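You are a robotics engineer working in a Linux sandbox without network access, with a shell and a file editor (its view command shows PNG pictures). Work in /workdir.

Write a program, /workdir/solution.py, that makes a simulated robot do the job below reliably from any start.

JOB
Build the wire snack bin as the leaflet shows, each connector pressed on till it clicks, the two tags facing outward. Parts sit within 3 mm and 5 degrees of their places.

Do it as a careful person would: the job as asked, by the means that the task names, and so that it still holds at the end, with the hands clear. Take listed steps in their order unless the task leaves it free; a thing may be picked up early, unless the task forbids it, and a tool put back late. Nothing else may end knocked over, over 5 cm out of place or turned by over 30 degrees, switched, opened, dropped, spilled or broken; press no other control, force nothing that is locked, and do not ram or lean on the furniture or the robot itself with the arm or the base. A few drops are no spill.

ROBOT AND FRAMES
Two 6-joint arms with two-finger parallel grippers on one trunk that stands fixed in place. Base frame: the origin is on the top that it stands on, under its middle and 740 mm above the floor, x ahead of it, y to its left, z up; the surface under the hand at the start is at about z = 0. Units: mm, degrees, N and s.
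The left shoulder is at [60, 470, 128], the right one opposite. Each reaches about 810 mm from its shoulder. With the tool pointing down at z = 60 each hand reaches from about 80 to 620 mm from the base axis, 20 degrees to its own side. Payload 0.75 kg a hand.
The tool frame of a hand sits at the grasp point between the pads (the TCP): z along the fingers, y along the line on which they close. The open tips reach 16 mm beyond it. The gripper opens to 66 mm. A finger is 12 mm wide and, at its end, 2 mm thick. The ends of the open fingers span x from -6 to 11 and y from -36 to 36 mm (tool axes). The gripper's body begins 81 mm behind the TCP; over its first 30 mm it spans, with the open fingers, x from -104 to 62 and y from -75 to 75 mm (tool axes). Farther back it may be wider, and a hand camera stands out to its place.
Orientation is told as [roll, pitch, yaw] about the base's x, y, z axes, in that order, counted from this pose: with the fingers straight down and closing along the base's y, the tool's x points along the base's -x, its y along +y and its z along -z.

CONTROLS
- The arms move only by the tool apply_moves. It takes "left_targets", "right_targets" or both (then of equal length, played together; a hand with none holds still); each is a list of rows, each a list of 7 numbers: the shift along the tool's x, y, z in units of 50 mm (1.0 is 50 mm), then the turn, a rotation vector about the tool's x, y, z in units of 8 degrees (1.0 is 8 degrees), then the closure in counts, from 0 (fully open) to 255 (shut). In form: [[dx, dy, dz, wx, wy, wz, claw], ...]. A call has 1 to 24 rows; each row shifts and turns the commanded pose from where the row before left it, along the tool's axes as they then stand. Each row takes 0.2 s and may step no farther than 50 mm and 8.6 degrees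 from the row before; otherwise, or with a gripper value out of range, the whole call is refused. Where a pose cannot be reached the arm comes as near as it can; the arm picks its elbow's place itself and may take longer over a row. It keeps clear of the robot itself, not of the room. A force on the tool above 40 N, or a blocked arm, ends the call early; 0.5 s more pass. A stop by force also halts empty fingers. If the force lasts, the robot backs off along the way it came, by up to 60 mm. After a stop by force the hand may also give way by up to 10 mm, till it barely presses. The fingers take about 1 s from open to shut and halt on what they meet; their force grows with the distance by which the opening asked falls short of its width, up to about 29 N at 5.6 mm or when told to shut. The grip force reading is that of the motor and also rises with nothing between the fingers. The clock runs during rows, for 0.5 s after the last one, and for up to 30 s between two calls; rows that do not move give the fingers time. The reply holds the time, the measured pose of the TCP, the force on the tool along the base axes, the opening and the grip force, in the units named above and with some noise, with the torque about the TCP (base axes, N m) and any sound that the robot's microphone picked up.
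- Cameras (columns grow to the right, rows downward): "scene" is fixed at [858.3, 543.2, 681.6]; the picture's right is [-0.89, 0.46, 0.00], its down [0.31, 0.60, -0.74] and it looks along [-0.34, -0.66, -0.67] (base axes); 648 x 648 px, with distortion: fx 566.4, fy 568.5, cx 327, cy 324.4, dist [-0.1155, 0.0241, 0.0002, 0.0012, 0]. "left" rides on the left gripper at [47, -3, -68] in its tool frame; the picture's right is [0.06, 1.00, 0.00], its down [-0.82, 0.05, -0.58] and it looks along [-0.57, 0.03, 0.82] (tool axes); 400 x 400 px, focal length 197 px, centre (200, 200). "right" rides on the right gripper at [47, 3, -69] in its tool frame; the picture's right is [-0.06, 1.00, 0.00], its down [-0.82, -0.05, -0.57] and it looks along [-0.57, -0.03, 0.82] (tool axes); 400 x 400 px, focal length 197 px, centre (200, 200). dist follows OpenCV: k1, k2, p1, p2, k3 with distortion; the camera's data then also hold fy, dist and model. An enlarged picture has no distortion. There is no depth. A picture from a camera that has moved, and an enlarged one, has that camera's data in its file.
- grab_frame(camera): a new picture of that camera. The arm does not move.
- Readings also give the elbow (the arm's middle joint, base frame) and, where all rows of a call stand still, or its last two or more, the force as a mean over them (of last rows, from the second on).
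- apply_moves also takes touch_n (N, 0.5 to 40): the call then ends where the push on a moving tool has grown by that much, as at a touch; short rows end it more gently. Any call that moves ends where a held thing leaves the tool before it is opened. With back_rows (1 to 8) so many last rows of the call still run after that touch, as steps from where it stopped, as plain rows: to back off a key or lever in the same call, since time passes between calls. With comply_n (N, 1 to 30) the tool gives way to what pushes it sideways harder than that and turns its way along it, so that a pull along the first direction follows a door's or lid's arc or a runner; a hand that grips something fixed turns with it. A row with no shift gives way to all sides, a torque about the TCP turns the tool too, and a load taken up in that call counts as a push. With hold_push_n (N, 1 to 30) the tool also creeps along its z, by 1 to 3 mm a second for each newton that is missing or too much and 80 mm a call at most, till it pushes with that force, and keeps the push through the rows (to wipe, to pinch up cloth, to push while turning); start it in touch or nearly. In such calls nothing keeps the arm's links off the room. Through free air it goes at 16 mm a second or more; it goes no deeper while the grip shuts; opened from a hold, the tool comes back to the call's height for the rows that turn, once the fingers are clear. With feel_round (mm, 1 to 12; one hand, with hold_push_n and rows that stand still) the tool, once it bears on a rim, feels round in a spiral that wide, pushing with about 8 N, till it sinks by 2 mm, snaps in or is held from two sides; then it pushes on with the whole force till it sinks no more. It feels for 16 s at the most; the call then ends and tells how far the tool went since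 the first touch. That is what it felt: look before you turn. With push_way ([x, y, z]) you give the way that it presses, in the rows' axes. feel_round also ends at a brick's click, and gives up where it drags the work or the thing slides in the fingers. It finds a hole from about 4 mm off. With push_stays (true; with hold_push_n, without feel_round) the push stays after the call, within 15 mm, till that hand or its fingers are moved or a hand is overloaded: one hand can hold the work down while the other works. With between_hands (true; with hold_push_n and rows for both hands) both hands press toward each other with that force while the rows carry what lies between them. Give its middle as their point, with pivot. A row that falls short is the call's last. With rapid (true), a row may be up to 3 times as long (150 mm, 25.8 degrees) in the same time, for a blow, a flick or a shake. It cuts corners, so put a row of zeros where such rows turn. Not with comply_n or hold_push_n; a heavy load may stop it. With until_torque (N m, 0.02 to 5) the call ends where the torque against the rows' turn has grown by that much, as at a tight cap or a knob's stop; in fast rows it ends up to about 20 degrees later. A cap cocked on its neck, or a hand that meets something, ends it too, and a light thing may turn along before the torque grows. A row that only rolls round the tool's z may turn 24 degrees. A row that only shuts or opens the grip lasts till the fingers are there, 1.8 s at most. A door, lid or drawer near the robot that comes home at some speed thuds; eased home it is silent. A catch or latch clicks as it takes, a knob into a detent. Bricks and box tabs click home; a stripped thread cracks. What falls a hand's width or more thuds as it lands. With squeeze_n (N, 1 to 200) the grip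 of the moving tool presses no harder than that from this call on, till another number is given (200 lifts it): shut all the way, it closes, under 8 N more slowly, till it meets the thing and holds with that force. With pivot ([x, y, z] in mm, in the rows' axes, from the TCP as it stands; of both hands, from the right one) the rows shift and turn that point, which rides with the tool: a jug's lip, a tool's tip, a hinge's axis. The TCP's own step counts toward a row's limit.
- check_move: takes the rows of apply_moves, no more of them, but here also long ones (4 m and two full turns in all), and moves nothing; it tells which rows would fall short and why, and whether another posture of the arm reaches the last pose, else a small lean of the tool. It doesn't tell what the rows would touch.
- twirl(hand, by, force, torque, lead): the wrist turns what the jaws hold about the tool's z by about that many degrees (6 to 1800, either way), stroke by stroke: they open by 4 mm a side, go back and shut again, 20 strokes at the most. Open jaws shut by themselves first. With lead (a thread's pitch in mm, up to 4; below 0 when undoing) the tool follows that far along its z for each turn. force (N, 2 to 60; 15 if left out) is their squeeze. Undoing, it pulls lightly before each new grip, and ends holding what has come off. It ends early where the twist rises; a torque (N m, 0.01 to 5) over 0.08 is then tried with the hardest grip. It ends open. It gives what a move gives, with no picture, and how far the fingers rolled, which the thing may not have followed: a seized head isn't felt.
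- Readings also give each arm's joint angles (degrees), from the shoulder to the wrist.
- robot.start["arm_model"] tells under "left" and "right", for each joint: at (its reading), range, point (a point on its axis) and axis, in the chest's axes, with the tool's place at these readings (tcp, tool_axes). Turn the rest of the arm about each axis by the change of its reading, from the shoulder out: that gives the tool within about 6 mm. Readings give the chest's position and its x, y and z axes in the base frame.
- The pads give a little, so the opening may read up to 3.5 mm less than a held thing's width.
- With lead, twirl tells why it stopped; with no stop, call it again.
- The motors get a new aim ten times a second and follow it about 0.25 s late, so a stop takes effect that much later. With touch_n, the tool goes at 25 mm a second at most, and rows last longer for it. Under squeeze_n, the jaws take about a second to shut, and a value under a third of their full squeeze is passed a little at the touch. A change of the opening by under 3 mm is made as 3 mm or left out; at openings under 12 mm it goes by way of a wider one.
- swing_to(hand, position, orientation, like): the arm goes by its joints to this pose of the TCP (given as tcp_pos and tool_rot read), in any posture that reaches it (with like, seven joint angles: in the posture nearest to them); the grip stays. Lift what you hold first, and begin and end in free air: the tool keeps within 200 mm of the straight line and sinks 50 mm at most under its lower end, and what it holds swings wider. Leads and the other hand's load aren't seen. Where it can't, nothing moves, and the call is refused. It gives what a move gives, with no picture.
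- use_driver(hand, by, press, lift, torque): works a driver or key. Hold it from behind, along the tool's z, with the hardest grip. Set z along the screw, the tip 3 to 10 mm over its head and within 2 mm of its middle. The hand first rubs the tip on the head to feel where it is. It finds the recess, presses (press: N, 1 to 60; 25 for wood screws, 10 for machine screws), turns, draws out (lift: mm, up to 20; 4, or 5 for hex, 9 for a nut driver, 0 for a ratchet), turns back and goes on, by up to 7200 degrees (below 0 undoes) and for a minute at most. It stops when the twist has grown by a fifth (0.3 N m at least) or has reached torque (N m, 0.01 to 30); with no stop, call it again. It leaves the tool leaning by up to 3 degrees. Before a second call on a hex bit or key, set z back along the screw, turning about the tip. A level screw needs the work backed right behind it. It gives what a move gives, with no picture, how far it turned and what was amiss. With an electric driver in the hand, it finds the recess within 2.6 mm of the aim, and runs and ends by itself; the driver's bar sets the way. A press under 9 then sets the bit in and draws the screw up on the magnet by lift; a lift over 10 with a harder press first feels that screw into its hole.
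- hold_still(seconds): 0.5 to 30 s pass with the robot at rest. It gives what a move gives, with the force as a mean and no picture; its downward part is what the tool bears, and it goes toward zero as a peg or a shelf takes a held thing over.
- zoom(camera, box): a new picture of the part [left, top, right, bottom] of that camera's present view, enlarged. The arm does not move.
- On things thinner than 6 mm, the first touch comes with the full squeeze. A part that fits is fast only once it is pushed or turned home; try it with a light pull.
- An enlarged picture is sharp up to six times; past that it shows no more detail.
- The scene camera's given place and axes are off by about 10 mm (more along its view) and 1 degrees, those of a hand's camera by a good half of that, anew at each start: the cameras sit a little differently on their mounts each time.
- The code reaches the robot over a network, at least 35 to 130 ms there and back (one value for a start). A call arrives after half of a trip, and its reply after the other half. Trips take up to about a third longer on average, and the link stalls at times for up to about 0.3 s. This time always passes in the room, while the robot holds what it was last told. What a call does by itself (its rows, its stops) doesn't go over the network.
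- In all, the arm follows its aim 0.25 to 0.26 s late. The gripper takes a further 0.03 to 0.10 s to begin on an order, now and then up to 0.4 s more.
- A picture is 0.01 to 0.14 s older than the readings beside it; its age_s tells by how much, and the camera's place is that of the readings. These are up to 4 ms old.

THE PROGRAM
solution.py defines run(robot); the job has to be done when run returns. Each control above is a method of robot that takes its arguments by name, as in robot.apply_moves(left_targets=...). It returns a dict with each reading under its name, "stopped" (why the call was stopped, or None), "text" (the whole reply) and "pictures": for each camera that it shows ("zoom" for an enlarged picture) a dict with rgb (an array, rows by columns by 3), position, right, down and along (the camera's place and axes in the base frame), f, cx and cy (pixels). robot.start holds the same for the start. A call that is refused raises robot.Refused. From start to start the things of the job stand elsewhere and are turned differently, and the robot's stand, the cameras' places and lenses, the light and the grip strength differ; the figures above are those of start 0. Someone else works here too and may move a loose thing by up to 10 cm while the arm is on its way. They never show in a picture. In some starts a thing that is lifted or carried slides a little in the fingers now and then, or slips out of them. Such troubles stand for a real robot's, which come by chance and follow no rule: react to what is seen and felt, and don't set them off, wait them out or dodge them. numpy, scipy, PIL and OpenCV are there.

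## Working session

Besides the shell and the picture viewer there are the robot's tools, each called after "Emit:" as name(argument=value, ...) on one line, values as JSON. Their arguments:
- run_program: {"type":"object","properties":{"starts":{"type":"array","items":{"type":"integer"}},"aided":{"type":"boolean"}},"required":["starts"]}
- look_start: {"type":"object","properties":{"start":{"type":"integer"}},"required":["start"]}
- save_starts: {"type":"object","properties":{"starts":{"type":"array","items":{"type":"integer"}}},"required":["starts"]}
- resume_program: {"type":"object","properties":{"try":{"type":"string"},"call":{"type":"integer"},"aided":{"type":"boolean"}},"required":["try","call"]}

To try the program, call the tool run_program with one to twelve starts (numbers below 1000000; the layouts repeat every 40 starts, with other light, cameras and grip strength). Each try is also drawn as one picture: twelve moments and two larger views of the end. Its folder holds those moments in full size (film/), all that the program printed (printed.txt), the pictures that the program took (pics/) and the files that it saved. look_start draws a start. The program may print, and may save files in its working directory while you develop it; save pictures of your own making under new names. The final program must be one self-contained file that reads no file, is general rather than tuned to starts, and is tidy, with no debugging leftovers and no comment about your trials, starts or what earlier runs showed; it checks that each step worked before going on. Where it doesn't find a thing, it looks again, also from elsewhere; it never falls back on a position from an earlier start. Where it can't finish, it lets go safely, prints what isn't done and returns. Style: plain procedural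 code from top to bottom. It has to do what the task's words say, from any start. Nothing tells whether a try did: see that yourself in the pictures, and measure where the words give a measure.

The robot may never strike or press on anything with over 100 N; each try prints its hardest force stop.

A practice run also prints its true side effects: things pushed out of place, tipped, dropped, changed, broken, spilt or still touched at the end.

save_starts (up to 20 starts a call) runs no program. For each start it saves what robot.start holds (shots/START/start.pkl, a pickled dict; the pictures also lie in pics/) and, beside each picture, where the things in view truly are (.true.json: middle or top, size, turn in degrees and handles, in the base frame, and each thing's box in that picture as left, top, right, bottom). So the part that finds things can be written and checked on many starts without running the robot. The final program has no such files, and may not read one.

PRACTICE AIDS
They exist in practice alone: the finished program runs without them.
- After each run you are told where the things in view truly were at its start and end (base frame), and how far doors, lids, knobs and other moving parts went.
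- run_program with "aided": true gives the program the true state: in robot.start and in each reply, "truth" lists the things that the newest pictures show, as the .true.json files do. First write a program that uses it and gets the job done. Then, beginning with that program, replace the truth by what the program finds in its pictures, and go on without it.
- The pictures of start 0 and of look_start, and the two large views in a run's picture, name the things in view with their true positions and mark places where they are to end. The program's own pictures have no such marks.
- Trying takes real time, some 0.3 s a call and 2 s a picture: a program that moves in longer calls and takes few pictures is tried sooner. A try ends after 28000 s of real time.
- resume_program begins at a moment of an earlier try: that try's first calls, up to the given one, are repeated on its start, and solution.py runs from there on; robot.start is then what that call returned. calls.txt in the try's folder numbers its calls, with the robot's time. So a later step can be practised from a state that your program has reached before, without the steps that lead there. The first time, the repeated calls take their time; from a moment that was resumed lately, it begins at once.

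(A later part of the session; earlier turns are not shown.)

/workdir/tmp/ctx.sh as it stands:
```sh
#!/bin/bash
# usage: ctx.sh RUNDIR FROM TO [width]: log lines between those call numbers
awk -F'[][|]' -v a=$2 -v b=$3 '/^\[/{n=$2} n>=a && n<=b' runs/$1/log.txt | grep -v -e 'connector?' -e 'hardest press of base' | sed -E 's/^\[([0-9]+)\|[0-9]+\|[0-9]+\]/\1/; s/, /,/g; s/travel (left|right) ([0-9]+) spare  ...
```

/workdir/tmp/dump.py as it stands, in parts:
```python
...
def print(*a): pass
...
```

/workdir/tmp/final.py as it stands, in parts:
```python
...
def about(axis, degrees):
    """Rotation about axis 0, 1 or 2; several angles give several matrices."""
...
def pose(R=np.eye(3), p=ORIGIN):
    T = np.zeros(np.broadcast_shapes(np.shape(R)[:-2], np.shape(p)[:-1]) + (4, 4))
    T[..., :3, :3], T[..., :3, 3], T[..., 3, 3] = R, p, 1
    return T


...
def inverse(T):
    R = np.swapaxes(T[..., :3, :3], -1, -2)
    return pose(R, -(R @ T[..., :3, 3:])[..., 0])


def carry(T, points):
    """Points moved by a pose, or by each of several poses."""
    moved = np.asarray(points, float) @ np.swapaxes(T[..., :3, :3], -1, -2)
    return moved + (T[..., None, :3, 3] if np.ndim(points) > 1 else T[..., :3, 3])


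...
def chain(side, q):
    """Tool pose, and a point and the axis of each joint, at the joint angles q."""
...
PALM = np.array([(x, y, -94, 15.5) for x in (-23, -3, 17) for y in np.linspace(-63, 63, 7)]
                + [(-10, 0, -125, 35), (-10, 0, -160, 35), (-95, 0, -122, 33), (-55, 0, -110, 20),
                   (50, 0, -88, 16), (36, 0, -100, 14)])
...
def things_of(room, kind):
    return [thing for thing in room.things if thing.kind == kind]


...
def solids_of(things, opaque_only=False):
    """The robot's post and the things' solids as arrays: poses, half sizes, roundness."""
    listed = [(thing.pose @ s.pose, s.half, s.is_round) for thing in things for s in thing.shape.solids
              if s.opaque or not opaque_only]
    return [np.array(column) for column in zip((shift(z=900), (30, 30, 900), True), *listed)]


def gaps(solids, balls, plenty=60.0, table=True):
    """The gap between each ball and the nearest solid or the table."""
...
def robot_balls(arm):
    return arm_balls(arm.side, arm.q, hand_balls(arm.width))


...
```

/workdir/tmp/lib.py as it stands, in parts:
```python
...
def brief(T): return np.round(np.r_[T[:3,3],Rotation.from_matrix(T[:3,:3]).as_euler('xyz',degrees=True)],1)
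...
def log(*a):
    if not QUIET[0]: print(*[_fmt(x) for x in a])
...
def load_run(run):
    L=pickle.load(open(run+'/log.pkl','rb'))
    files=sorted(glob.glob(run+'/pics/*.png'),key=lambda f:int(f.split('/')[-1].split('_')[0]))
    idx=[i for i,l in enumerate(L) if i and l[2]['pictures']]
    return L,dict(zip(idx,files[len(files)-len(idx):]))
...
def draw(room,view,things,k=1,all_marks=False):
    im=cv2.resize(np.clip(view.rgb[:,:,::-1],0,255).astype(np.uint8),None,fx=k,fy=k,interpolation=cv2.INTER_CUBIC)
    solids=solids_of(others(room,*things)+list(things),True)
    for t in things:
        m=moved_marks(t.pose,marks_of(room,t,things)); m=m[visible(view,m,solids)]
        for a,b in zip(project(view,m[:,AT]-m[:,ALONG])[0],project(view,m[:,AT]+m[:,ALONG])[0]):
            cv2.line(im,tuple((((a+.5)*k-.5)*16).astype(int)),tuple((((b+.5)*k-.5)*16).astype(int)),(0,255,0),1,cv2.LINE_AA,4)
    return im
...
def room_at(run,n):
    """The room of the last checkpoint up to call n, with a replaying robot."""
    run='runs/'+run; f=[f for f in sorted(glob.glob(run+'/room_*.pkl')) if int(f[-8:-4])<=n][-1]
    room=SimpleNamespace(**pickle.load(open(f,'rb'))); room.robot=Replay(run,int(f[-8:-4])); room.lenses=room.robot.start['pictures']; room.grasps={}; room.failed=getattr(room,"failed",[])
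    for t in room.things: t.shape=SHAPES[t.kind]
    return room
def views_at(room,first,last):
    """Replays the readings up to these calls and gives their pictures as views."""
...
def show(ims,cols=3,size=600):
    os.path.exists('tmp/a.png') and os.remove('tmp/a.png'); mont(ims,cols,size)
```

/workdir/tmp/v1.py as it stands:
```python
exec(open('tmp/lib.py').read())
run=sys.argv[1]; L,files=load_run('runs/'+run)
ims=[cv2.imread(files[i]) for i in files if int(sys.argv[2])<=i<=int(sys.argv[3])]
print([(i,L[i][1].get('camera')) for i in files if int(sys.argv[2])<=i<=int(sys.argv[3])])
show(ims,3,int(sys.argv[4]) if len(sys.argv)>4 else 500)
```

```bash
cd /workdir; tmp/ctx.sh 031_start87 12 20 220; echo; tmp/ctx.sh 031_start87 541 575 220; echo; tmp/ctx.sh 031_start87 1541 1590 240
```

```text
12 search board scene [[29,0.5,[481.9,308.1,0.5,-1.3]],[5,0.23,[582.1,-30.6,-0.1,-178.8]],[0,0.34,[579.9,-217.3,0.0,177.7]]]
12 CHECKPOINT surveyed
12 travel left 3 -2.28 [319.7,181.4,237.5,-133.8,-24.8,-131.4]
15 search floor left [[336,1.0,[470.4,49.3,5.6,19.3]],[181,0.75,[477.7,28.4,5.8,19.3]],[205,0.81,[449.3,42.0,6.8,19.3]]]
15 cal share 1.0
15 calibration left [1.3] [480.7,49.3,-0.1,0.0,-0.1,17.9]
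15 travel left 2 0.19 [283.6,162.1,204.5,-143.2,13.7,-162.6]
17 search floor left [[331,1.0,[474.8,44.5,-0.5,17.4]],[185,0.77,[481.2,23.4,-0.3,17.3]],[204,0.82,[496.0,51.2,-0.5,17.4]]]
17 cal share 1.0
17 calibration left [1.4,0.7] [476.8,51.1,-0.1,0.0,-0.1,17.8]
17 travel left 2 2.22 [358.2,204.9,267.9,-176.1,-56.8,-55.1]
19 search floor left [[337,1.0,[479.9,53.4,0.6,17.9]],[237,0.88,[458.7,46.5,0.5,17.9]],[206,0.82,[501.3,60.3,0.5,17.9]]]
19 cal share 1.0
19 calibration left [0.8,0.6,0.7] [477.4,51.7,-0.1,0.0,-0.1,17.6]
19 SETBACK the left hand's camera does not find the floor 
19 CHECKPOINT setback

541   seen floor 1780 0.96 [465.1,21.6,0.3,0.0,0.1,-13.3] ['off',[2.1,-0.4,-9.7],'yaw',-13.31,166.0,'tilt',0.15,0]
541   seated grid 298 1.0 [-0.1,-0.2,-0.9] 0.19 ['off',[2.9,-1.1,-0.4],'yaw',-13.41,-104.0,'tilt',0.21,90]
541 CHECKPOINT grid
541 travel right 2 3.0 [350.0,-500.0,290.0,-180.0,40.0,-112.0]
545   vantage 50 1.85 1.79
545 travel left 1 8.52 [290.2,357.8,146.5,-140.3,14.1,167.5]
548    flips [[35.0,120,0.97],[-47.8,174,0.44],[-60.63,168,0.33],[-114.65,214,0.17],[34.3,121,0.96],[-47.9,167,0.43]]
548   inspected connector True [354.3,237.5,17.3,0.2,0.5,44.8] ['off',[2.3,0.5,-1.7],'yaw',44.76,134.0,'tilt',0.49,0]
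548 plan connector cost 10.31 of 86 [[354.3,237.5,23.8,0.2,0.5,44.8],['left',274,[-2.6,3.9,11.8,180.0,28.0,123.0]],[560.0,450.0,10.0,0.0,0.0,0.0],['left',292,[-4.5,4.5,10.7,180.0,40.0,135.0]],[358.1,111.1,122.7,-0.0,0.2,
548 STEP pick connector left
548 travel left 1 3.0 [329.4,243.1,69.0,-179.7,27.6,167.9]
552   seen connector 125 0.93 [353.9,237.5,17.7,-1.2,-0.9,44.1] ['off',[1.9,0.5,-1.3],'yaw',44.09,134.0,'tilt',1.49,0]
553   TEXT apply_moves ['the left forearm leant on something,up to 24 N','stops so far: 1','stopped in row 3 (left hand): the arm was blocked; the commanded pose is now the measured one']
554   TEXT swing_to ['stops so far: 1']
554 SETBACK the left arm was stopped: stopped in row 3 (left hand): the arm was blocked; the commanded pose is now the measured one 
554 CHECKPOINT setback
555   TEXT apply_moves ['stops so far: 1']
556   TEXT apply_moves ['stops so far: 1']
557   TEXT apply_moves ['stops so far: 1']
558   TEXT apply_moves ['stops so far: 1']
559   TEXT apply_moves ['stops so far: 1']
559 travel left 1 3.0 [350.0,500.0,290.0,180.0,40.0,112.0]
560   TEXT apply_moves ['stops so far: 1']
561   TEXT apply_moves ['stops so far: 1']
562   TEXT swing_to ['stops so far: 1']
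563 search floor scene [[898,0.96,[464.9,21.2,0.1,-13.2]],[439,0.7,[443.2,26.6,0.1,-13.2]],[470,0.75,[486.7,16.1,0.1,-13.2]]]
564 search board scene [[24,0.51,[475.2,311.4,1.2,-0.4]],[3,0.18,[490.1,330.4,0.0,-0.7]],[3,0.19,[507.6,359.2,-0.1,44.3]]]
567   seen floor 2788 0.95 [465.4,21.8,-0.6,-0.2,0.2,-13.5] ['off',[2.4,-0.2,-10.6],'yaw',-13.47,166.0,'tilt',0.25,0]
567   seated grid 403 0.93 [-0.1,-0.1,-0.8] 0.19 ['off',[2.8,0.2,-1.9],'yaw',-13.48,166.0,'tilt',0.4,0]
567   seated grid 363 0.96 [0.1,0.0,-0.8] 0.18 ['off',[2.6,0.4,-1.5],'yaw',-13.46,166.0,'tilt',0.38,0]
567   seated grid 235 0.9 [0.1,0.3,-0.9] 0.22 ['off',[3.3,1.2,-2.1],'yaw',76.66,86.0,'tilt',0.22,90]
567   seated grid 196 0.82 [0.0,-0.0,-0.7] 0.24 ['off',[3.1,0.2,-1.0],'yaw',76.6,-91.0,'tilt',0.19,90]
567   seated grid 109 0.9 [0.3,-0.5,-1.1] 0.28 ['off',[2.8,-0.5,-1.8],'yaw',76.67,-91.0,'tilt',0.27,90]
567   seated grid 405 0.97 [0.3,-0.3,-1.1] 0.07 ['off',[3.0,0.4,-1.9],'yaw',-13.47,-100.0,'tilt',0.31,90]
567   seated grid 395 0.99 [-0.2,-0.3,-1.0] 0.15 ['off',[3.1,-0.4,-1.4],'yaw',-13.62,-104.0,'tilt',0.28,90]
568   there? connector 81 0.98 [585.6,231.6,18.2,-0.4,-0.9,4.6]
569   there? connector 89 0.98 [504.5,232.0,18.2,-0.5,-0.6,17.8]
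570   there? connector 70 0.91 [424.7,274.6,19.6,-0.1,-0.9,20.5]
571   there? connector 83 0.98 [501.8,329.5,18.6,-0.1,-0.6,-10.7]
572   there? connector 83 0.92 [434.2,349.6,17.1,-0.2,-0.5,35.2]
575   there? connector 59 0.88 [351.9,235.4,16.9,1.3,-2.9,43.1]
575   vantage 131 2.2 2.2
575 travel left 1 8.61 [461.6,489.0,126.9,-128.2,5.5,141.7]

1541   TEXT apply_moves ['stops so far: 1']
1541 CHECKPOINT connector
1541   vantage 50 2.22 2.22
1541 travel left 3 3.0 [325.9,388.5,94.4,-111.4,-8.1,174.8]
1542   TEXT apply_moves ['stops so far: 1']
1543   TEXT apply_moves ['stops so far: 1']
1545    flips [[39.2,134,0.97],[-20.7,171,0.6],[-28.55,178,0.53],[-80.02,213,0.33],[37.4,138,0.95],[-20.7,171,0.6]]
1545   inspected connector True [354.1,236.8,17.3,0.0,0.3,44.2] ['off',[2.1,-0.2,-1.7],'yaw',44.25,134.0,'tilt',0.26,0]
1545 plan connector cost 20.43 of 93 [[354.1,236.8,20.3,0.0,0.3,44.2],['left',189,[3.9,2.6,11.8,180.0,28.0,33.0]],[530.0,450.0,10.0,0.0,0.0,30.0],['left',324,[-2.5,0.7,12.7,180.0,15.0,165.0]],['right',247,[2.6,9.7,0.0,105.0,90.0,0.0]],['lef
1545 STEP pick connector left
1545 travel left 2 0.99 [360.0,262.1,68.8,-179.8,28.2,77.3]
1546   TEXT apply_moves ['stops so far: 1']
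1549   seen connector 70 0.93 [354.1,237.4,17.9,1.7,0.2,43.9] ['off',[2.1,0.4,-1.1],'yaw',43.89,134.0,'tilt',1.69,0]
1550   TEXT apply_moves ['stops so far: 1']
1551   TEXT apply_moves ['stops so far: 1']
1552   TEXT apply_moves ['stops so far: 1']
1553   TEXT apply_moves ['stops so far: 1']
1554   TEXT apply_moves ['stops so far: 1']
1555   TEXT apply_moves ['stops so far: 1']
1556   TEXT apply_moves ['stops so far: 1']
1556   shut 37.8 for 34.8 [-0.2,-0.1,1.0]
1556 SETBACK the fingers do not have the connector as they should 
1556 CHECKPOINT setback
1557   TEXT apply_moves ['stops so far: 1']
1558   TEXT apply_moves ['stops so far: 1']
1559   TEXT apply_moves ['stops so far: 1']
1560   TEXT apply_moves ['stops so far: 1']
1561   TEXT apply_moves ['stops so far: 1']
1561 travel left 2 1.83 [350.0,500.0,290.0,180.0,40.0,112.0]
1562   TEXT apply_moves ['stops so far: 1']
1563   TEXT apply_moves ['stops so far: 1']
1564   TEXT swing_to ['stops so far: 1']
1565 search floor scene [[821,0.96,[455.8,21.7,-0.0,-14.3]],[462,0.76,[477.3,15.9,-0.2,-14.3]],[69,0.29,[466.5,62.7,-0.3,-14.4]]]
1566 search board scene [[33,0.6,[471.9,311.4,1.9,-0.7]],[6,0.23,[484.1,328.8,0.1,-0.6]],[6,0.25,[546.8,307.5,-0.4,-0.3]]]
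1569   there? connector 51 0.9 [351.2,236.2,18.4,1.2,-3.1,43.8]
1569   vantage 36 2.04 2.04
1569 travel left 1 5.68 [342.1,362.2,113.8,-121.3,-13.7,174.2]
1570   TEXT apply_moves ['stops so far: 1']
1572    flips [[39.1,137,0.96],[-20.9,167,0.59],[-49.9,170,0.4],[-92.13,213,0.27],[38.1,137,0.96],[-19.6,168,0.6]]
1572   inspected connector True [352.6,237.4,17.7,0.3,0.2,43.4] ['off',[1.6,0.4,-1.3],'yaw',43.39,133.0,'tilt',0.36,0]
1572 plan connector cost 19.82 of 87 [[352.6,237.4,20.7,0.3,0.2,43.4],['left',206,[3.3,3.3,11.8,180.0,28.0,45.0]],[500.0,450.0,10.0,0.0,0.0,30.0],['left',324,[-2.5,0.7,12.7,180.0,15.0,165.0]],['right',247,[2.6,9.7,0.0,105.0,90.0,0.0]],['lef
1572 STEP pick connector left
1572 travel left 3 0.37 [353.6,263.1,69.3,-179.6,27.9,88.6]
1573   TEXT apply_moves ['stops so far: 1']
1576   seen connector 83 0.9 [353.3,238.1,18.1,-0.4,0.1,42.8] ['off',[2.3,1.1,-0.9],'yaw',42.79,133.0,'tilt',0.41,0]
1577   TEXT apply_moves ['stops so far: 1']
1578   TEXT apply_moves ['stops so far: 1']
1579   TEXT apply_moves ['stops so far: 1']
1580   TEXT apply_moves ['stops so far: 1']
1581   TEXT apply_moves ['stops so far: 1']
1582   TEXT apply_moves ['stops so far: 1']
1583   TEXT apply_moves ['stops so far: 1']
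1584   TEXT apply_moves ['stops so far: 1']
1584   shut 38.6 for 34.8 [-0.1,-0.5,1.2]
1584 SETBACK the fingers do not have the connector as they should 
1584 CHECKPOINT setback
1585   TEXT apply_moves ['stops so far: 1']
1586   TEXT apply_moves ['stops so far: 1']
1587   TEXT apply_moves ['stops so far: 1']
1588   TEXT apply_moves ['stops so far: 1']
1589   TEXT apply_moves ['stops so far: 1']
1589 travel left 1 3.0 [350.0,500.0,290.0,180.0,40.0,112.0]
1590   TEXT apply_moves ['stops so far: 1']
```

```bash
cd /workdir; grep -e "search leaflet" runs/031_start*/log.txt | cut -c6-200; python3 tmp/v1.py 031_start87 1540 1566 450
```

```text
031_start123/log.txt:[11|31|7] search leaflet scene [[189, 0.89, [334.3, 121.8, 2.2, -4.5]], [124, 0.75, [342.1, 222.4, 2.2, -4.3]], [103, 0.68, [327.0, 21.4, 3.3, -4.6]]]
031_start81/log.txt:[11|26|7] search leaflet scene [[108, 0.67, [299.8, -93.9, -3.6, -7.9]], [72, 0.56, [313.6, 6.1, -3.8, -7.9]], [67, 0.58, [286.6, -193.4, -2.6, -7.9]]]
031_start82/log.txt:[11|32|7] search leaflet scene [[124, 0.72, [288.4, 91.4, 4.9, -1.9]], [180, 0.89, [284.5, -9.2, 4.7, -2.0]], [68, 0.56, [283.4, -110.2, -5.0, -2.3]]]
031_start83/log.txt:[11|23|7] search leaflet scene [[112, 0.69, [335.3, 98.4, -5.0, -3.8]], [75, 0.59, [342.5, 199.0, -4.5, -3.6]], [61, 0.53, [328.5, -2.4, -4.9, -3.9]]]
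031_start84/log.txt:[11|26|7] search leaflet scene [[172, 0.87, [256.0, 75.5, 4.8, 1.6]], [73, 0.57, [256.3, 176.4, -3.5, 1.7]], [66, 0.56, [261.3, -25.5, -4.7, 1.5]]]
031_start86/log.txt:[18|49|9] search leaflet scene [[33, 0.46, [237.1, 139.1, 1.4, 20.6]], [20, 0.43, [198.2, 238.4, -0.5, 20.9]], [8, 0.33, [142.8, 347.7, -0.1, 33.4]]]
031_start86/log.txt:[21|65|12] search leaflet left [[0, 0.05, [242.2, -284.8, -0.0, -27.9]], [11, 0.25, [130.5, -112.3, -2.1, 24.4]], [9, 0.22, [150.1, -244.4, -1.3, 28.7]]]
031_start86/log.txt:[23|75|14] search leaflet left [[4, 0.3, [344.7, -338.8, -0.0, -4.9]], [1, 0.15, [346.5, -304.7, 0.0, -4.7]], [4, 0.33, [349.1, -266.6, -0.0, -4.7]]]
031_start86/log.txt:[28|91|17] search leaflet right [[3, 0.25, [123.7, 355.9, 0.0, 37.0]], [2, 0.2, [142.7, 334.4, 0.0, 36.3]], [2, 0.2, [165.0, 301.7, 0.0, 36.4]]]
031_start86/log.txt:[30|98|20] search leaflet right [[2, 0.19, [130.2, 335.3, 0.0, 37.0]], [2, 0.16, [188.9, 254.3, -0.0, 37.0]], [2, 0.17, [141.2, 313.5, -0.0, 36.5]]]
031_start86/log.txt:[42|134|25] search leaflet scene [[31, 0.36, [222.4, 152.9, -1.9, 19.8]], [26, 0.35, [191.1, 244.2, 0.6, 19.9]], [23, 0.37, [157.6, 337.8, 1.2, 20.0]]]
031_start86/log.txt:[44|150|28] search leaflet left [[115, 0.73, [197.5, 157.9, 0.2, 22.6]], [72, 0.59, [236.1, 64.9, 0.7, 22.5]], [92, 0.76, [158.6, 251.2, -0.1, 22.7]]]
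031_start87/log.txt:[11|31|7] search leaflet scene [[102, 0.66, [296.9, 77.6, -3.4, 0.9]], [112, 0.71, [293.1, 180.8, 7.1, 0.7]], [57, 0.52, [299.0, -22.3, -2.8, 0.8]]]
031_start87/log.txt:[31|98|21] search leaflet scene [[104, 0.66, [290.3, 79.1, -3.2, 1.3]], [115, 0.73, [285.5, 182.1, 7.0, 1.1]], [57, 0.52, [293.0, -20.9, -2.6, 1.2]]]
031_start89/log.txt:[11|27|7] search leaflet scene [[176, 0.87, [272.6, 93.8, 3.9, -4.3]], [118, 0.77, [280.0, 194.5, 3.5, -4.2]], [99, 0.67, [265.5, -6.4, 5.0, -4.5]]]
031_start91/log.txt:[11|32|7] search leaflet scene [[191, 0.89, [254.5, -2.1, 4.4, -2.6]], [79, 0.6, [263.4, 98.4, -2.2, -2.5]], [105, 0.69, [249.1, -102.5, 3.4, -2.7]]]
031_start92/log.txt:[11|31|7] search leaflet scene [[170, 0.84, [289.1, 20.3, 2.4, -1.7]], [106, 0.68, [292.1, 121.2, 2.6, -1.5]], [93, 0.65, [286.2, -80.5, 2.7, -1.9]]]
031_start93/log.txt:[11|32|7] search leaflet scene [[86, 0.6, [260.2, -3.5, -3.7, 6.3]], [19, 0.29, [170.7, -122.9, 0.4, 4.9]], [3, 0.3, [273.2, -360.6, 0.0, -43.6]]]
031_start94/log.txt:[11|31|7] search leaflet scene [[189, 0.89, [350.2, 19.3, 3.6, -1.0]], [78, 0.59, [355.5, 120.2, -4.8, -0.9]], [69, 0.56, [351.0, -81.7, -5.5, -1.2]]]
[(1544, 'left'), (1545, 'scene'), (1547, 'left'), (1548, 'scene'), (1549, 'right'), (1565, 'scene'), (1566, 'scene')]
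```

View /workdir/tmp/a.png

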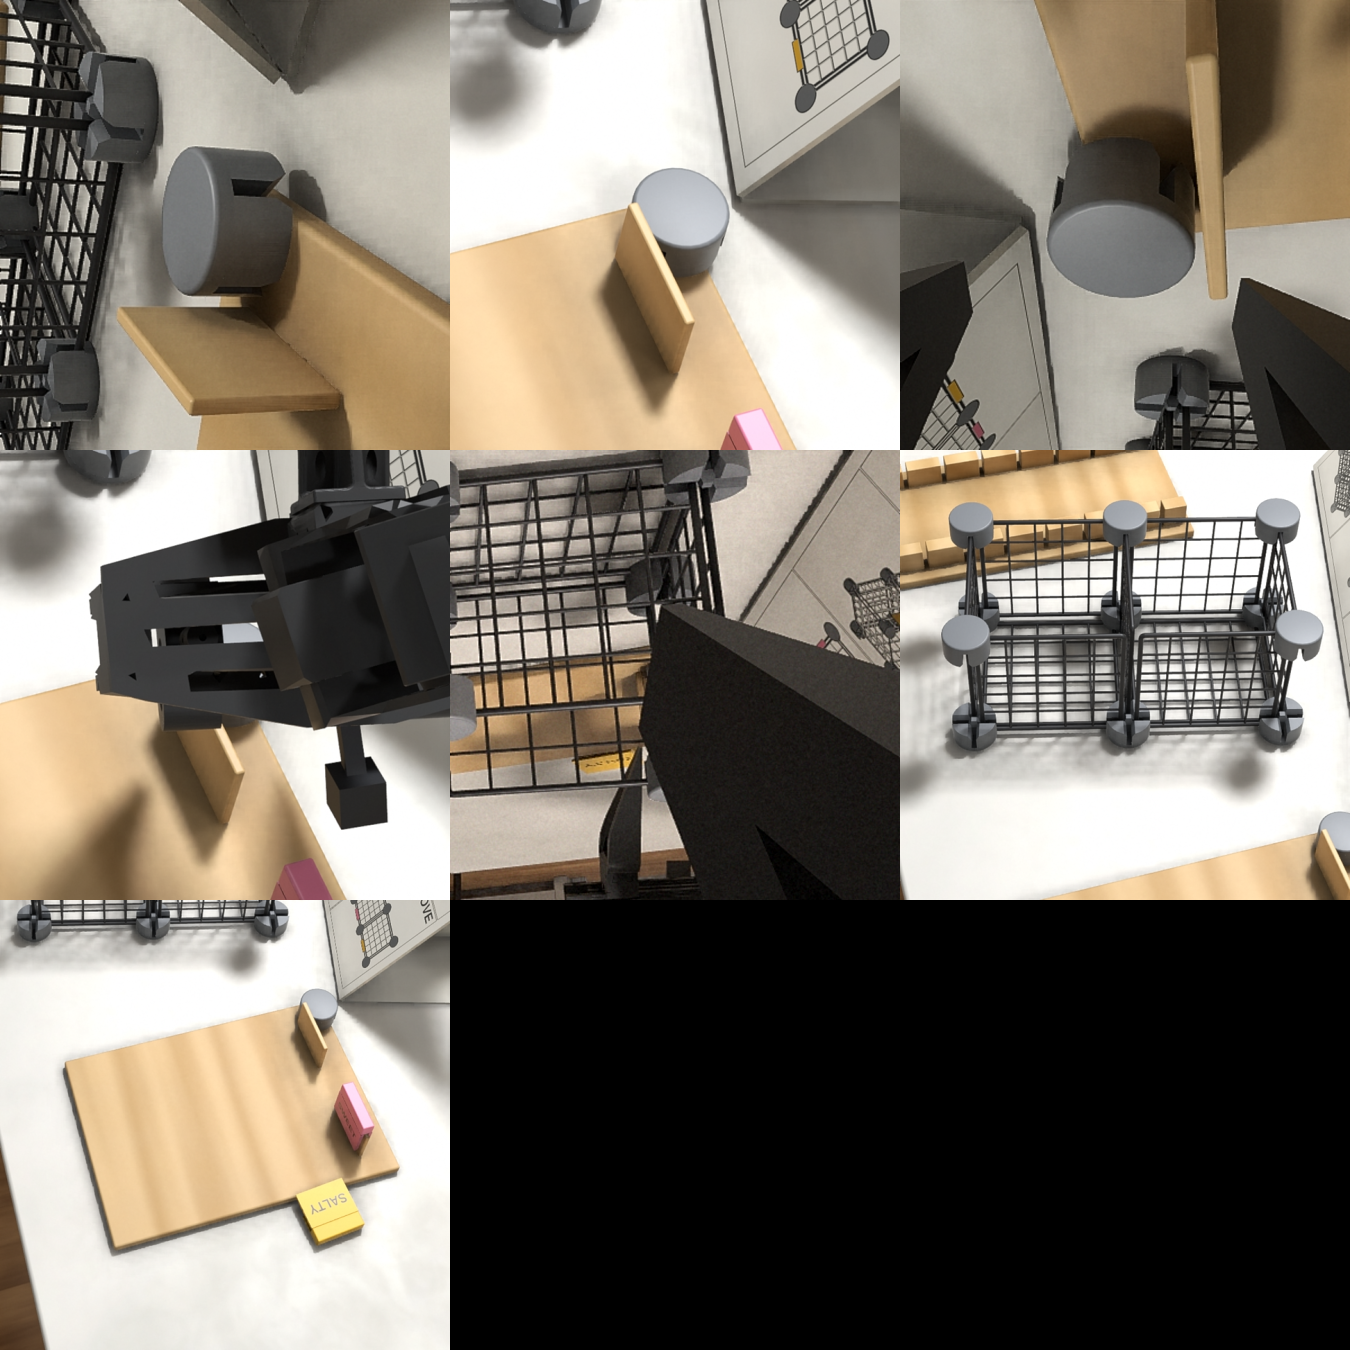

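```bash
cd /workdir; cat > tmp/t20.py <<'E'
exec(open('tmp/lib.py').read())
ims=[]
for run,n in (('031_start87',31),('031_start83',11),('031_start123',11),('031_start86',42),('031_start81',11),('031_start93',11)):
    room=room_at(run,50 if n>30 else 13); R=room.robot; R.at=0
    v=views_at(room,n,n)[0]
    lf=things_of(room,'leaflet')[0]; print(run,brief(lf.pose),v.size)
    ims.append(draw(room,v,[lf]))
show(ims,3,648)
E
python3 tmp/t20.py
```

```text
031_start87 [285.5 182.1   7.    0.5  -0.4   1.1] 648
031_start83 [335.3  98.4  -5.   -0.3  -0.3  -3.8] 648
031_start123 [334.3 121.8   2.2  -0.   -0.8  -4.5] 648
031_start86 [197.5 157.9   0.2  -0.2  -1.1  22.6] 648
031_start81 [299.8 -93.9  -3.6   0.   -0.   -7.9] 648
031_start93 [260.2  -3.5  -3.7  -0.    0.5   6.3] 648
```

View /workdir/tmp/a.png

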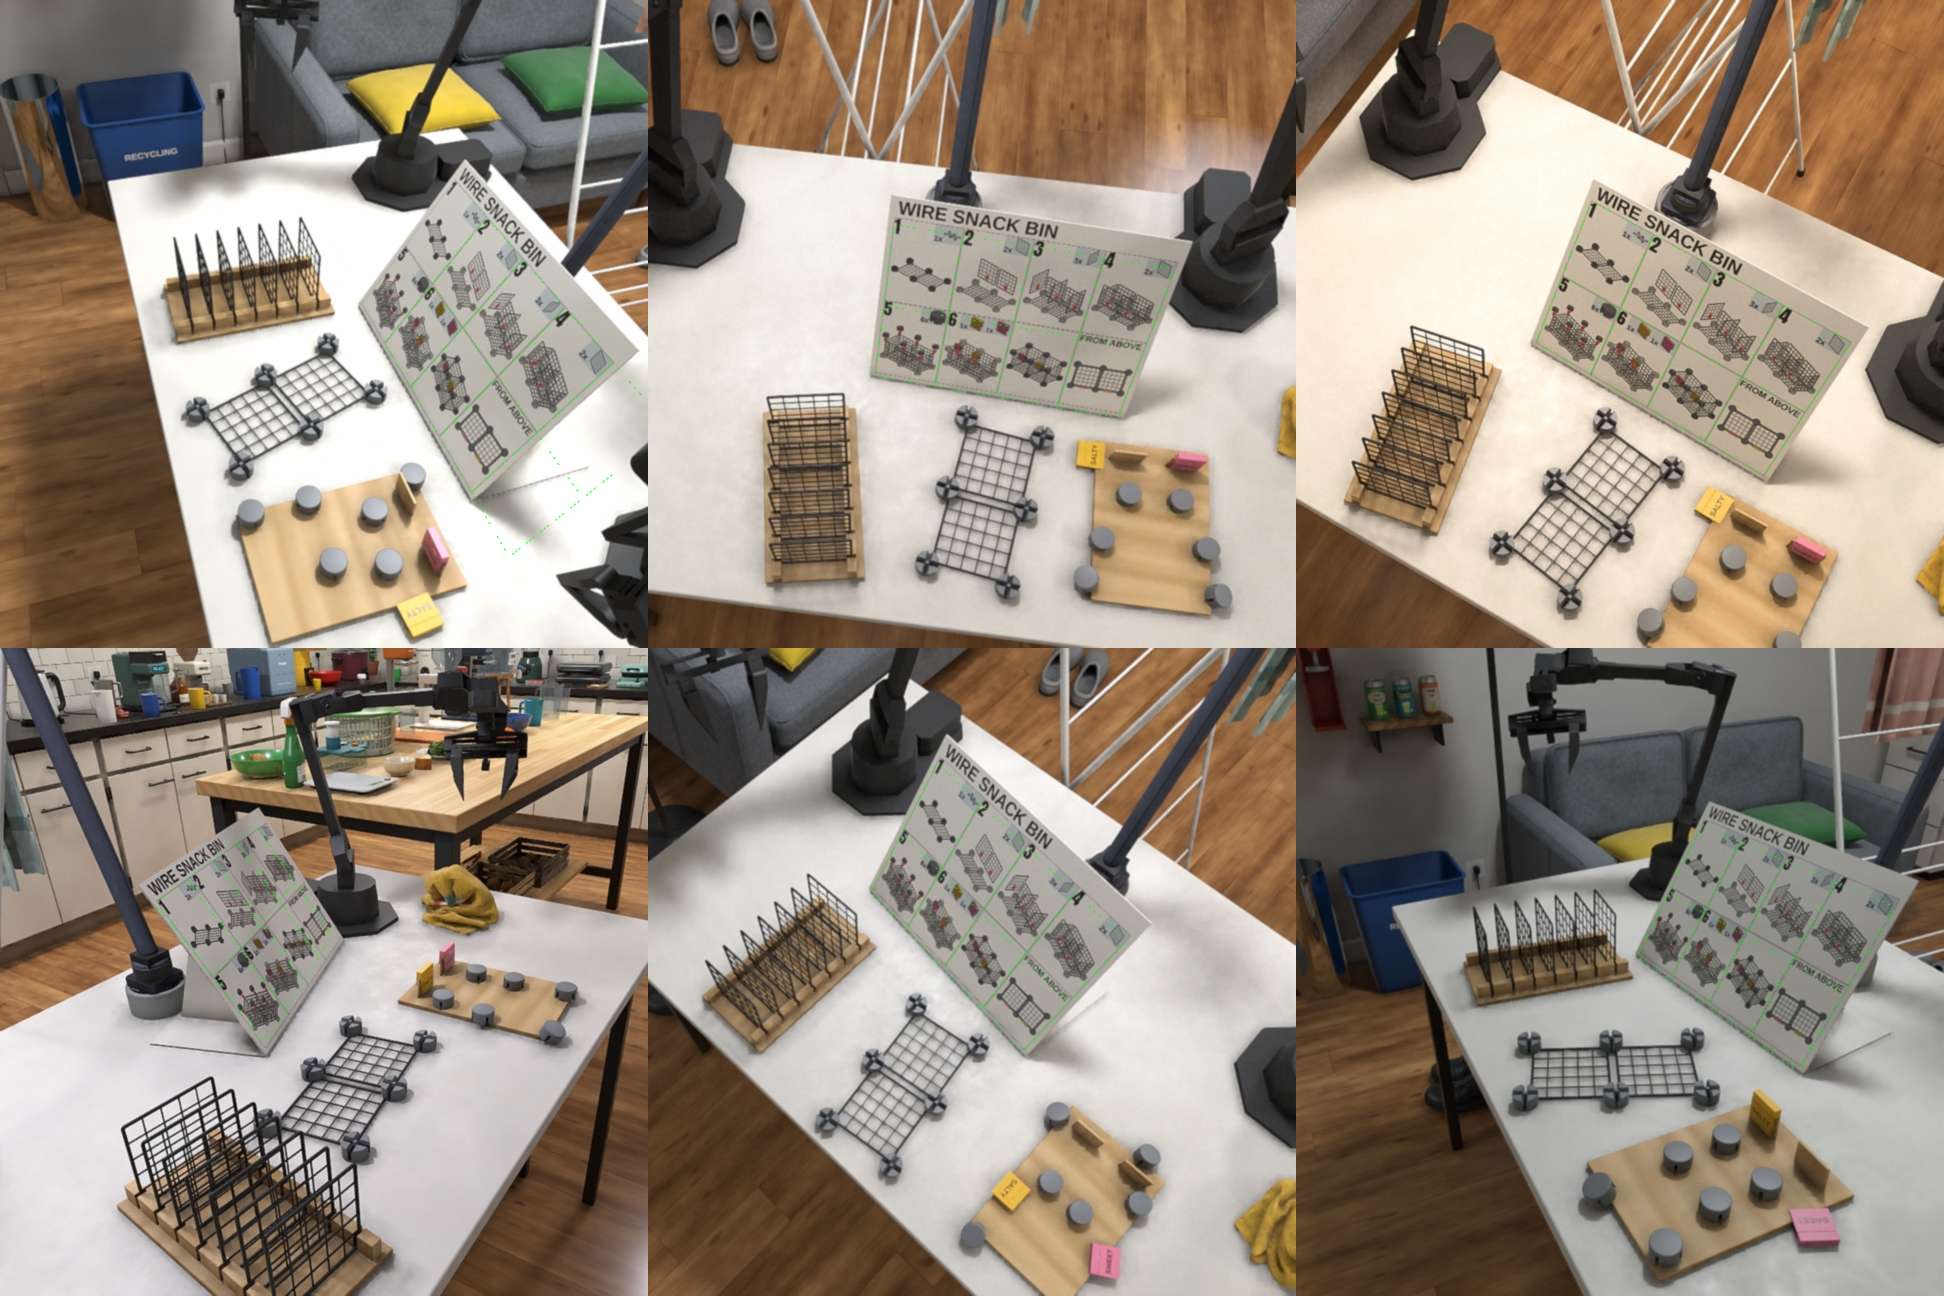

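```bash
cd /workdir; ls -d runs/0* | sed 's/runs.//; s/_start.*//' | uniq -c | tr '\n' ' '; cat > tmp/t21.py <<'E'
exec(open('tmp/lib.py').read())
# collect the leaflet views of all surveys
data=[]
for d in sorted(glob.glob('runs/0[23]*_start*')):
    if not os.path.exists(d+'/log.pkl'): continue
    ls=open(d+'/log.txt').read().split('\n')
    sv=[int(l[1:l.index('|')]) for l in ls if 'CHECKPOINT surveyed' in l]
    if not sv: continue
    ns=[int(l[1:l.index('|')]) for l in ls if 'search leaflet scene' in l and int(l[1:l.index('|')])<=sv[0]]
    if not ns: continue
    room=room_at(d[5:],sv[0]); room.robot.at=0
    v=views_at(room,ns[-1],ns[-1])[0]; v.maps={}
    room.robot=None; room.lenses=None
    for t in room.things: t.shape=None
    v.rgb=v.rgb.astype(np.float16); del v.logs, v.gray
    data.append((d[5:],room,v))
pickle.dump(data,open('tmp/leaf.pkl','wb')); print(len(data))
E
python3 tmp/t21.py; cat > tmp/t22.py <<'E'
exec(open('tmp/lib.py').read())
room=room_at('031_start87',553); R=room.robot
views_at(room,553,553); arm=room.arms['left']
print(arm.q, brief(arm.tool)); T,pts,_=chain('left',arm.q); print(pts)
lf=things_of(room,'leaflet')[0]; print(brief(lf.pose))
b=robot_balls(arm)[-14:]
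print(np.c_[b,gaps(solids_of([lf]),b), carry(inverse(lf.pose@pose(about(1,-30.5),(0,0,1))),b[:,:3])])
E
python3 tmp/t22.py
```

```text
     12 027      12 028      12 029      12 030      12 031 60
[ 48.9  -3.3 132.7 -33.7  30.2  63.3] [ 335.2  238.9   67.  -178.6   29.3  168.4]
[[ 60.  470.  128.2]
 [ 60.  470.  128.2]
 [ 87.9 438.  431.2]
 [240.3 263.1 241. ]
 [240.3 263.1 241. ]
 [240.3 263.1 241. ]]
[287.7 180.1   7.    0.5  -0.4   1.6]
[[ 240.3  263.1  241.    44.    36.6   80.6   86.5  222.4]
 [ 218.5  288.1  268.2   47.    29.3   76.3  112.3  256.3]
 [ 196.7  313.1  295.3   50.    22.1   72.1  138.2  290.2]
 [ 175.   338.1  322.5   53.    19.7   67.8  164.   324.2]
 [ 153.2  363.1  349.7   56.    31.5   63.6  189.8  358.1]
 [ 131.4  388.1  376.9   59.    52.3   59.3  215.7  392. ]
 [ 109.6  413.1  404.    60.    60.    55.1  241.5  425.9]
 [  87.9  438.   431.2   60.    60.    50.8  267.3  459.9]
 [  83.9  442.6  387.9   60.    60.    25.3  271.6  424.7]
 [  79.9  447.2  344.6   60.    52.1   -0.3  275.9  389.5]
 [  75.9  451.7  301.3   60.    29.2  -25.8  280.2  354.3]
 [  71.9  456.3  258.1   60.    16.4  -51.4  284.4  319.1]
 [  68.   460.9  214.8   60.    22.2  -76.9  288.7  283.8]
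 [  64.   465.4  171.5   60.    37.3 -102.5  293.   248.6]]
```

```bash
cd /workdir; cat >> tmp/t22.py <<'E'
b=robot_balls(arm)[-14-len(PALM):-14]
for t in room.things:
    g=gaps(solids_of([t]),b,table=False)
    if g.min()<30: print(t.kind,g.min(),b[np.argmin(g)],PALM[np.argmin(g)])
for n in (549,553,554,555):
    name,k,r=R.L[n]; print(n,name,{a:(np.round(b,2).tolist() if a.endswith('targets') else b) for a,b in k.items()}, r.get('left_tcp_pos'), r.get('left_joint angles'), r.get('left_ft_force'), r.get('left_elbow'))
E
python3 tmp/t22.py | tail -8; grep -h -c "leant" runs/0*/log.txt | sort | uniq -c; grep -H "leant" runs/0*/log.txt | cut -c6-150 | awk '!s[$1]++' | head -20; ls runs/031_start87/film
```

```text
 [  71.9  456.3  258.1   60.    16.4  -51.4  284.4  319.1]
 [  68.   460.9  214.8   60.    22.2  -76.9  288.7  283.8]
 [  64.   465.4  171.5   60.    37.3 -102.5  293.   248.6]]
leaflet 10.84325627821567 [250.7 258.3 119.2  16. ] [ 50.   0. -88.  16.]
549 apply_moves {'left_targets': [[0.14, 0.22, 0.26, -0.71, 0.51, -0.43, 70.0], [0.06, 0.19, 0.25, -0.75, 0.35, -0.34, 70.0], [-0.01, 0.15, 0.23, -0.76, 0.18, -0.26, 70.0], [-0.07, 0.09, 0.2, -0.73, 0.02, -0.18, 70.0], [-0.11, 0.02, 0.18, -0.67, -0.14, -0.12, 70.0], [-0.15, -0.05, 0.15, -0.58, -0.27, -0.06, 70.0], [-0.17, -0.14, 0.12, -0.46, -0.39, -0.01, 70.0], [-0.17, -0.22, 0.09, -0.32, -0.47, 0.03, 70.0], [-0.16, -0.31, 0.07, -0.17, -0.53, 0.07, 70.0], [-0.13, -0.4, 0.04, -0.01, -0.55, 0.1, 70.0], [-0.09, -0.48, 0.02, 0.14, -0.53, 0.12, 70.0], [-0.04, -0.55, -0.01, 0.28, -0.49, 0.13, 70.0], [0.0, 0.0, 0.0, 0.0, 0.0, 0.0, 70.0]]} [328.0, 246.6, 68.3] [49.0, -4.2, 0.0, 132.3, -30.0, 33.9, 62.9] [-1.1, 3.1, -0.4] [85.0, 442.0, 431.9]
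553 apply_moves {'left_targets': [[0.03, 0.05, 0.23, -0.03, -0.1, 0.05, 70.0], [0.0, 0.01, 0.21, -0.0, -0.13, 0.06, 70.0], [0.0, 0.0, 0.0, 0.0, 0.0, 0.0, 70.0]]} [335.4, 241.6, 67.1] [48.8, -3.3, 0.0, 132.3, -33.0, 31.4, 65.8] [0.9, -0.5, -0.6] [88.1, 437.9, 431.0]
554 swing_to {'hand': 'left', 'position': [337.77296434765475, 238.88717203551894, 74.33154834822997], 'orientation': [-3.218894079055242, -29.717448960249158, -7.450865037657804], 'like': [48.82316862799922, -4.085340756257752, 0.0, 131.96917341089426, -33.321351491816046, 31.25167658627925, 66.12482692317145]} [334.9, 242.0, 66.9] [48.8, -3.3, 0.0, 132.2, -32.8, 31.6, 65.7] [0.1, 0.4, 0.4] [88.1, 437.9, 431.0]
555 apply_moves {'left_targets': [[0.01, 0.01, -0.0, -0.02, 0.02, -0.01, 70.0], [0.0, 0.0, 0.0, 0.0, 0.0, 0.0, 70.0]]} [335.0, 241.9, 67.0] [48.8, -3.3, 0.0, 132.2, -32.8, 31.6, 65.7] [0.1, 0.8, -0.1] [88.1, 437.9, 431.0]
     57 0
      1 1
      1 2
      1 7
031_start86/log.txt:[15|35|3]   TEXT apply_moves ['the left forearm leant on something, up to 15 N']
031_start86/log.txt:[19|56|9]   TEXT apply_moves ['the left forearm leant on something, up to 13 N']
031_start87/log.txt:[553|1183|133]   TEXT apply_moves ['the left forearm leant on something, up to 24 N', 'stops so far: 1', 'stopped in row 3 (l
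031_start92/log.txt:[318|728|71]   TEXT apply_moves ['the right forearm leant on something, up to 7 N']
031_start92/log.txt:[319|730|71]   TEXT apply_moves ['the right forearm leant on something, up to 7 N']
031_start92/log.txt:[334|751|72]   TEXT apply_moves ['the right forearm leant on something, up to 4 N']
031_start92/log.txt:[335|753|72]   TEXT apply_moves ['the right forearm leant on something, up to 5 N']
031_start92/log.txt:[336|755|72]   TEXT apply_moves ['the right forearm leant on something, up to 4 N']
031_start92/log.txt:[339|760|72]   TEXT apply_moves ['the right forearm leant on something, up to 6 N']
031_start92/log.txt:[340|762|72]   TEXT apply_moves ['the right forearm leant on something, up to 8 N']
00_0s.png
01_58s.png
02_129s.png
03_193s.png
04_342s.png
05_525s.png
06_805s.png
07_1046s.png
08_1290s.png
09_1508s.png
10_1858s.png
11_2270s.png
```

```bash
cd /workdir; tmp/ctx.sh 031_start86 8 20 200; tmp/ctx.sh 031_start92 312 345 160;  cat > tmp/t23.py <<'E'
exec(open('tmp/lib.py').read())
for run,ns,side in (('031_start92',(317,318,334,340),'right'),('031_start86',(14,15,19),'left')):
  for n in ns:
    room=room_at(run,max(n,50)); R=room.robot; R.at=n-1
    views_at(room,n,n); arm=room.arms[side]
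    print(run,n,arm.q, brief(arm.tool)); T,pts,_=chain(side,arm.q); print('  elbow, wrist',pts[2:4].ravel())
    lf=things_of(room,'leaflet')[0]; 
    b=robot_balls(arm)[-14:-7]
    print('  leaflet',brief(lf.pose),gaps(solids_of([lf]),b), gaps(solids_of([]),b))
E
python3 tmp/t23.py
```

```text
9 search floor scene [[44,0.37,[492.2,-330.8,7.1,173.4]],[48,0.4,[426.4,-220.9,-3.8,141.7]],[51,0.42,[445.6,-236.0,-7.8,141.8]]]
9 travel left 1 15.0 [576.5,247.9,133.1,113.4,-44.4,-24.5]
12 search floor left [[12,0.34,[420.1,-294.5,0.6,82.5]],[0,0.07,[592.9,-402.2,-2.9,87.9]],[12,0.31,[421.7,-266.9,-3.6,81.3]]]
12 travel left 2 9.69 [230.8,45.6,116.5,-117.2,4.3,-117.6]
15   TEXT apply_moves ['the left forearm leant on something,up to 15 N']
16 search floor left [[277,1.0,[411.8,-37.1,1.2,97.9]],[6,0.27,[602.1,559.1,-1.9,90.2]],[25,0.64,[717.9,569.4,-6.3,95.8]]]
17 search rack scene [[603,0.95,[497.2,-305.9,-5.4,-7.1]],[375,0.76,[534.0,-310.4,-5.0,-7.1]],[365,0.78,[460.7,-301.7,-5.6,-7.1]]]
18 search leaflet scene [[33,0.46,[237.1,139.1,1.4,20.6]],[20,0.43,[198.2,238.4,-0.5,20.9]],[8,0.33,[142.8,347.7,-0.1,33.4]]]
18 travel left 1 3.0 [271.7,242.0,378.5,-144.6,-3.3,152.3]
19   TEXT apply_moves ['the left forearm leant on something,up to 13 N']
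312   vantage 171 6.75 6.75
312 travel left 1 17.54 [446.9,269.9,188.2,-131.9,25.4,148.0]
316   seen floor 1248 0.96 [484.8,133.1,0.8,-0.3,0.1,-62.5] ['off',[1.8,-1.9,-9.2],'yaw',-62.51,-62.0,'tilt',0.27,0]
316   trials 10 [[26.6,202,0.83],[17.1,197,0.82],[0.2,204,0.76]] grip change [-1.2,1.4,0.8,-0.0,-0.4,0.6] [[0.0,0.1,0.0],[6.1,0.4,-1.7],[-0.9,1.9,-0.5]]
316   seen grid 202 0.83 [463.4,105.5,103.1,0.2,-0.1,28.7] ['off',[2.4,-2.5,1.1],'yaw',28.72,28.0,'tilt',0.18,0]
318   TEXT apply_moves ['the right forearm leant on something,up to 7 N']
319   TEXT apply_moves ['the right forearm leant on something,up to 7 N']
323   seen floor 1124 0.98 [485.3,133.2,1.3,-0.3,0.0,-62.6] ['off',[2.3,-1.8,-8.7],'yaw',-62.57,-62.0,'tilt',0.31,0]
323   trials 1 [[42.4,208,0.9]] grip change [0.5,0.7,0.2,-0.6,0.2,-0.4] [[0.0,0.1,0.0],[7.0,0.7,-2.0],[-0.3,1.9,-0.7]]
323   seen grid 208 0.9 [485.4,134.1,86.4,-0.7,0.4,27.2] ['off',[2.4,-1.9,1.4],'yaw',27.17,27.0,'tilt',0.83,1]
334   TEXT apply_moves ['the right forearm leant on something,up to 4 N']
335   TEXT apply_moves ['the right forearm leant on something,up to 5 N']
335   twist 0 4.81
336   TEXT apply_moves ['the right forearm leant on something,up to 4 N']
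339   TEXT apply_moves ['the right forearm leant on something,up to 6 N']
340   TEXT apply_moves ['the right forearm leant on something,up to 8 N']
341   twist 0 0.9
345   seen floor 1105 0.97 [486.1,133.4,1.2,-0.2,0.0,-62.5] ['off',[3.1,-1.6,-8.8],'yaw',-62.54,-62.0,'tilt',0.24,0]
345   trials 10 [[34.8,186,0.89],[29.2,184,0.89],[-3.3,169,0.76]] grip change [0.3,-0.4,-0.3,-0.1,-0.2,0.0] [[0.0,0.1,0.0],[5.7,0.3,-1.4],[-0.1,1.8,-0.9]]
345   seen grid 186 0.89 [486.1,134.0,63.9,-0.2,-0.1,27.5] ['off',[3.1,-1.0,0.9],'yaw',27.47,28.0,'tilt',0.19,0]
345   lowered [-0.7,-0.0,-0.3] 0.37
031_start92 317 [  65.    46.6   55.3  -55.9   40.3 -109.2] [ 446.6  107.6  125.8 -179.6  -59.1   26.1]
  elbow, wrist [ 169.4 -234.9  290.5  293.2   31.2  228.3]
  leaflet [283.3   3.9   2.4   0.   -1.2  -1.1] [60.  60.  56.7 44.  31.3 18.6  7.8] [60. 60. 60. 60. 60. 60. 60.]
031_start92 318 [  65.2   47.1   54.9  -56.    40.2 -109.3] [ 446.2  109.7  124.3 -179.8  -59.2   26.5]
  elbow, wrist [ 169.5 -233.6  288.6  292.8   32.8  226.5]
  leaflet [283.3   3.9   2.4   0.   -1.2  -1.1] [60.  60.  55.5 42.8 30.2 17.5  6.8] [60. 60. 60. 60. 60. 60. 60.]
031_start92 334 [  65.1   47.5   57.7  -59.6   37.4 -104.3] [ 445.   110.1  107.4 -178.2  -59.7   25.6]
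  elbow, wrist [ 170.3 -232.7  286.7  292.3   29.9  208.2]
  leaflet [283.3   3.9   2.4   0.   -1.2  -1.1] [60.  59.6 48.3 37.  25.7 14.4  5.1] [60. 60. 60. 60. 60. 60. 60.]
031_start92 340 [  65.2   48.    57.9  -60.3   37.3 -104.1] [ 444.4  110.4  101.  -179.6  -59.6   27.1]
  elbow, wrist [ 170.5 -231.2  284.3  291.8   30.7  202.2]
  leaflet [283.3   3.9   2.4   0.   -1.2  -1.1] [60.  56.3 45.4 34.4 23.5 12.6  3.6] [60. 60. 60. 60. 60. 60. 60.]
031_start86 14 [ 61.8  13.  104.3 -36.7  63.6 -70.2] [346.2 163.1 101.3 173.8 -32.1  32.8]
  elbow, wrist [119.6 359.  407.  245.8 124.1 269.5]
  leaflet [197.5 157.9   0.2  -0.2  -1.1  22.6] [60. 60. 60. 60. 60. 60. 60.] [60. 60. 60. 60. 60. 60. 60.]
031_start86 15 [  84.2   10.3  118.1  -85.3   52.8 -151.2] [ 261.9   54.2  140.7 -115.3    1.4 -113.4]
  elbow, wrist [ 71.5 357.7 412.6  95.4 124.  226. ]
  leaflet [197.5 157.9   0.2  -0.2  -1.1  22.6] [-17.4   1.9  21.1  40.5  60.   60.   60. ] [60. 60. 60. 60. 60. 60. 60.]
031_start86 19 [ 53.4   1.5  95.6 -16.6  84.7 -59.8] [320.6 214.8 198.4 173.3 -15.2  65.9]
  elbow, wrist [100.4 415.7 426.6 278.1 176.8 389.8]
  leaflet [197.5 157.9   0.2  -0.2  -1.1  22.6] [60. 60. 60. 60. 60. 60. 60.] [60. 60. 60. 60. 60. 60. 60.]
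```

```bash
cd /workdir; python3 tmp/v1.py 031_start86 16 44 500 | cut -c1-300
```

```text
[(16, 'left'), (17, 'scene'), (18, 'scene'), (21, 'left'), (23, 'left'), (28, 'right'), (30, 'right'), (40, 'scene'), (41, 'scene'), (42, 'scene'), (44, 'left')]
```

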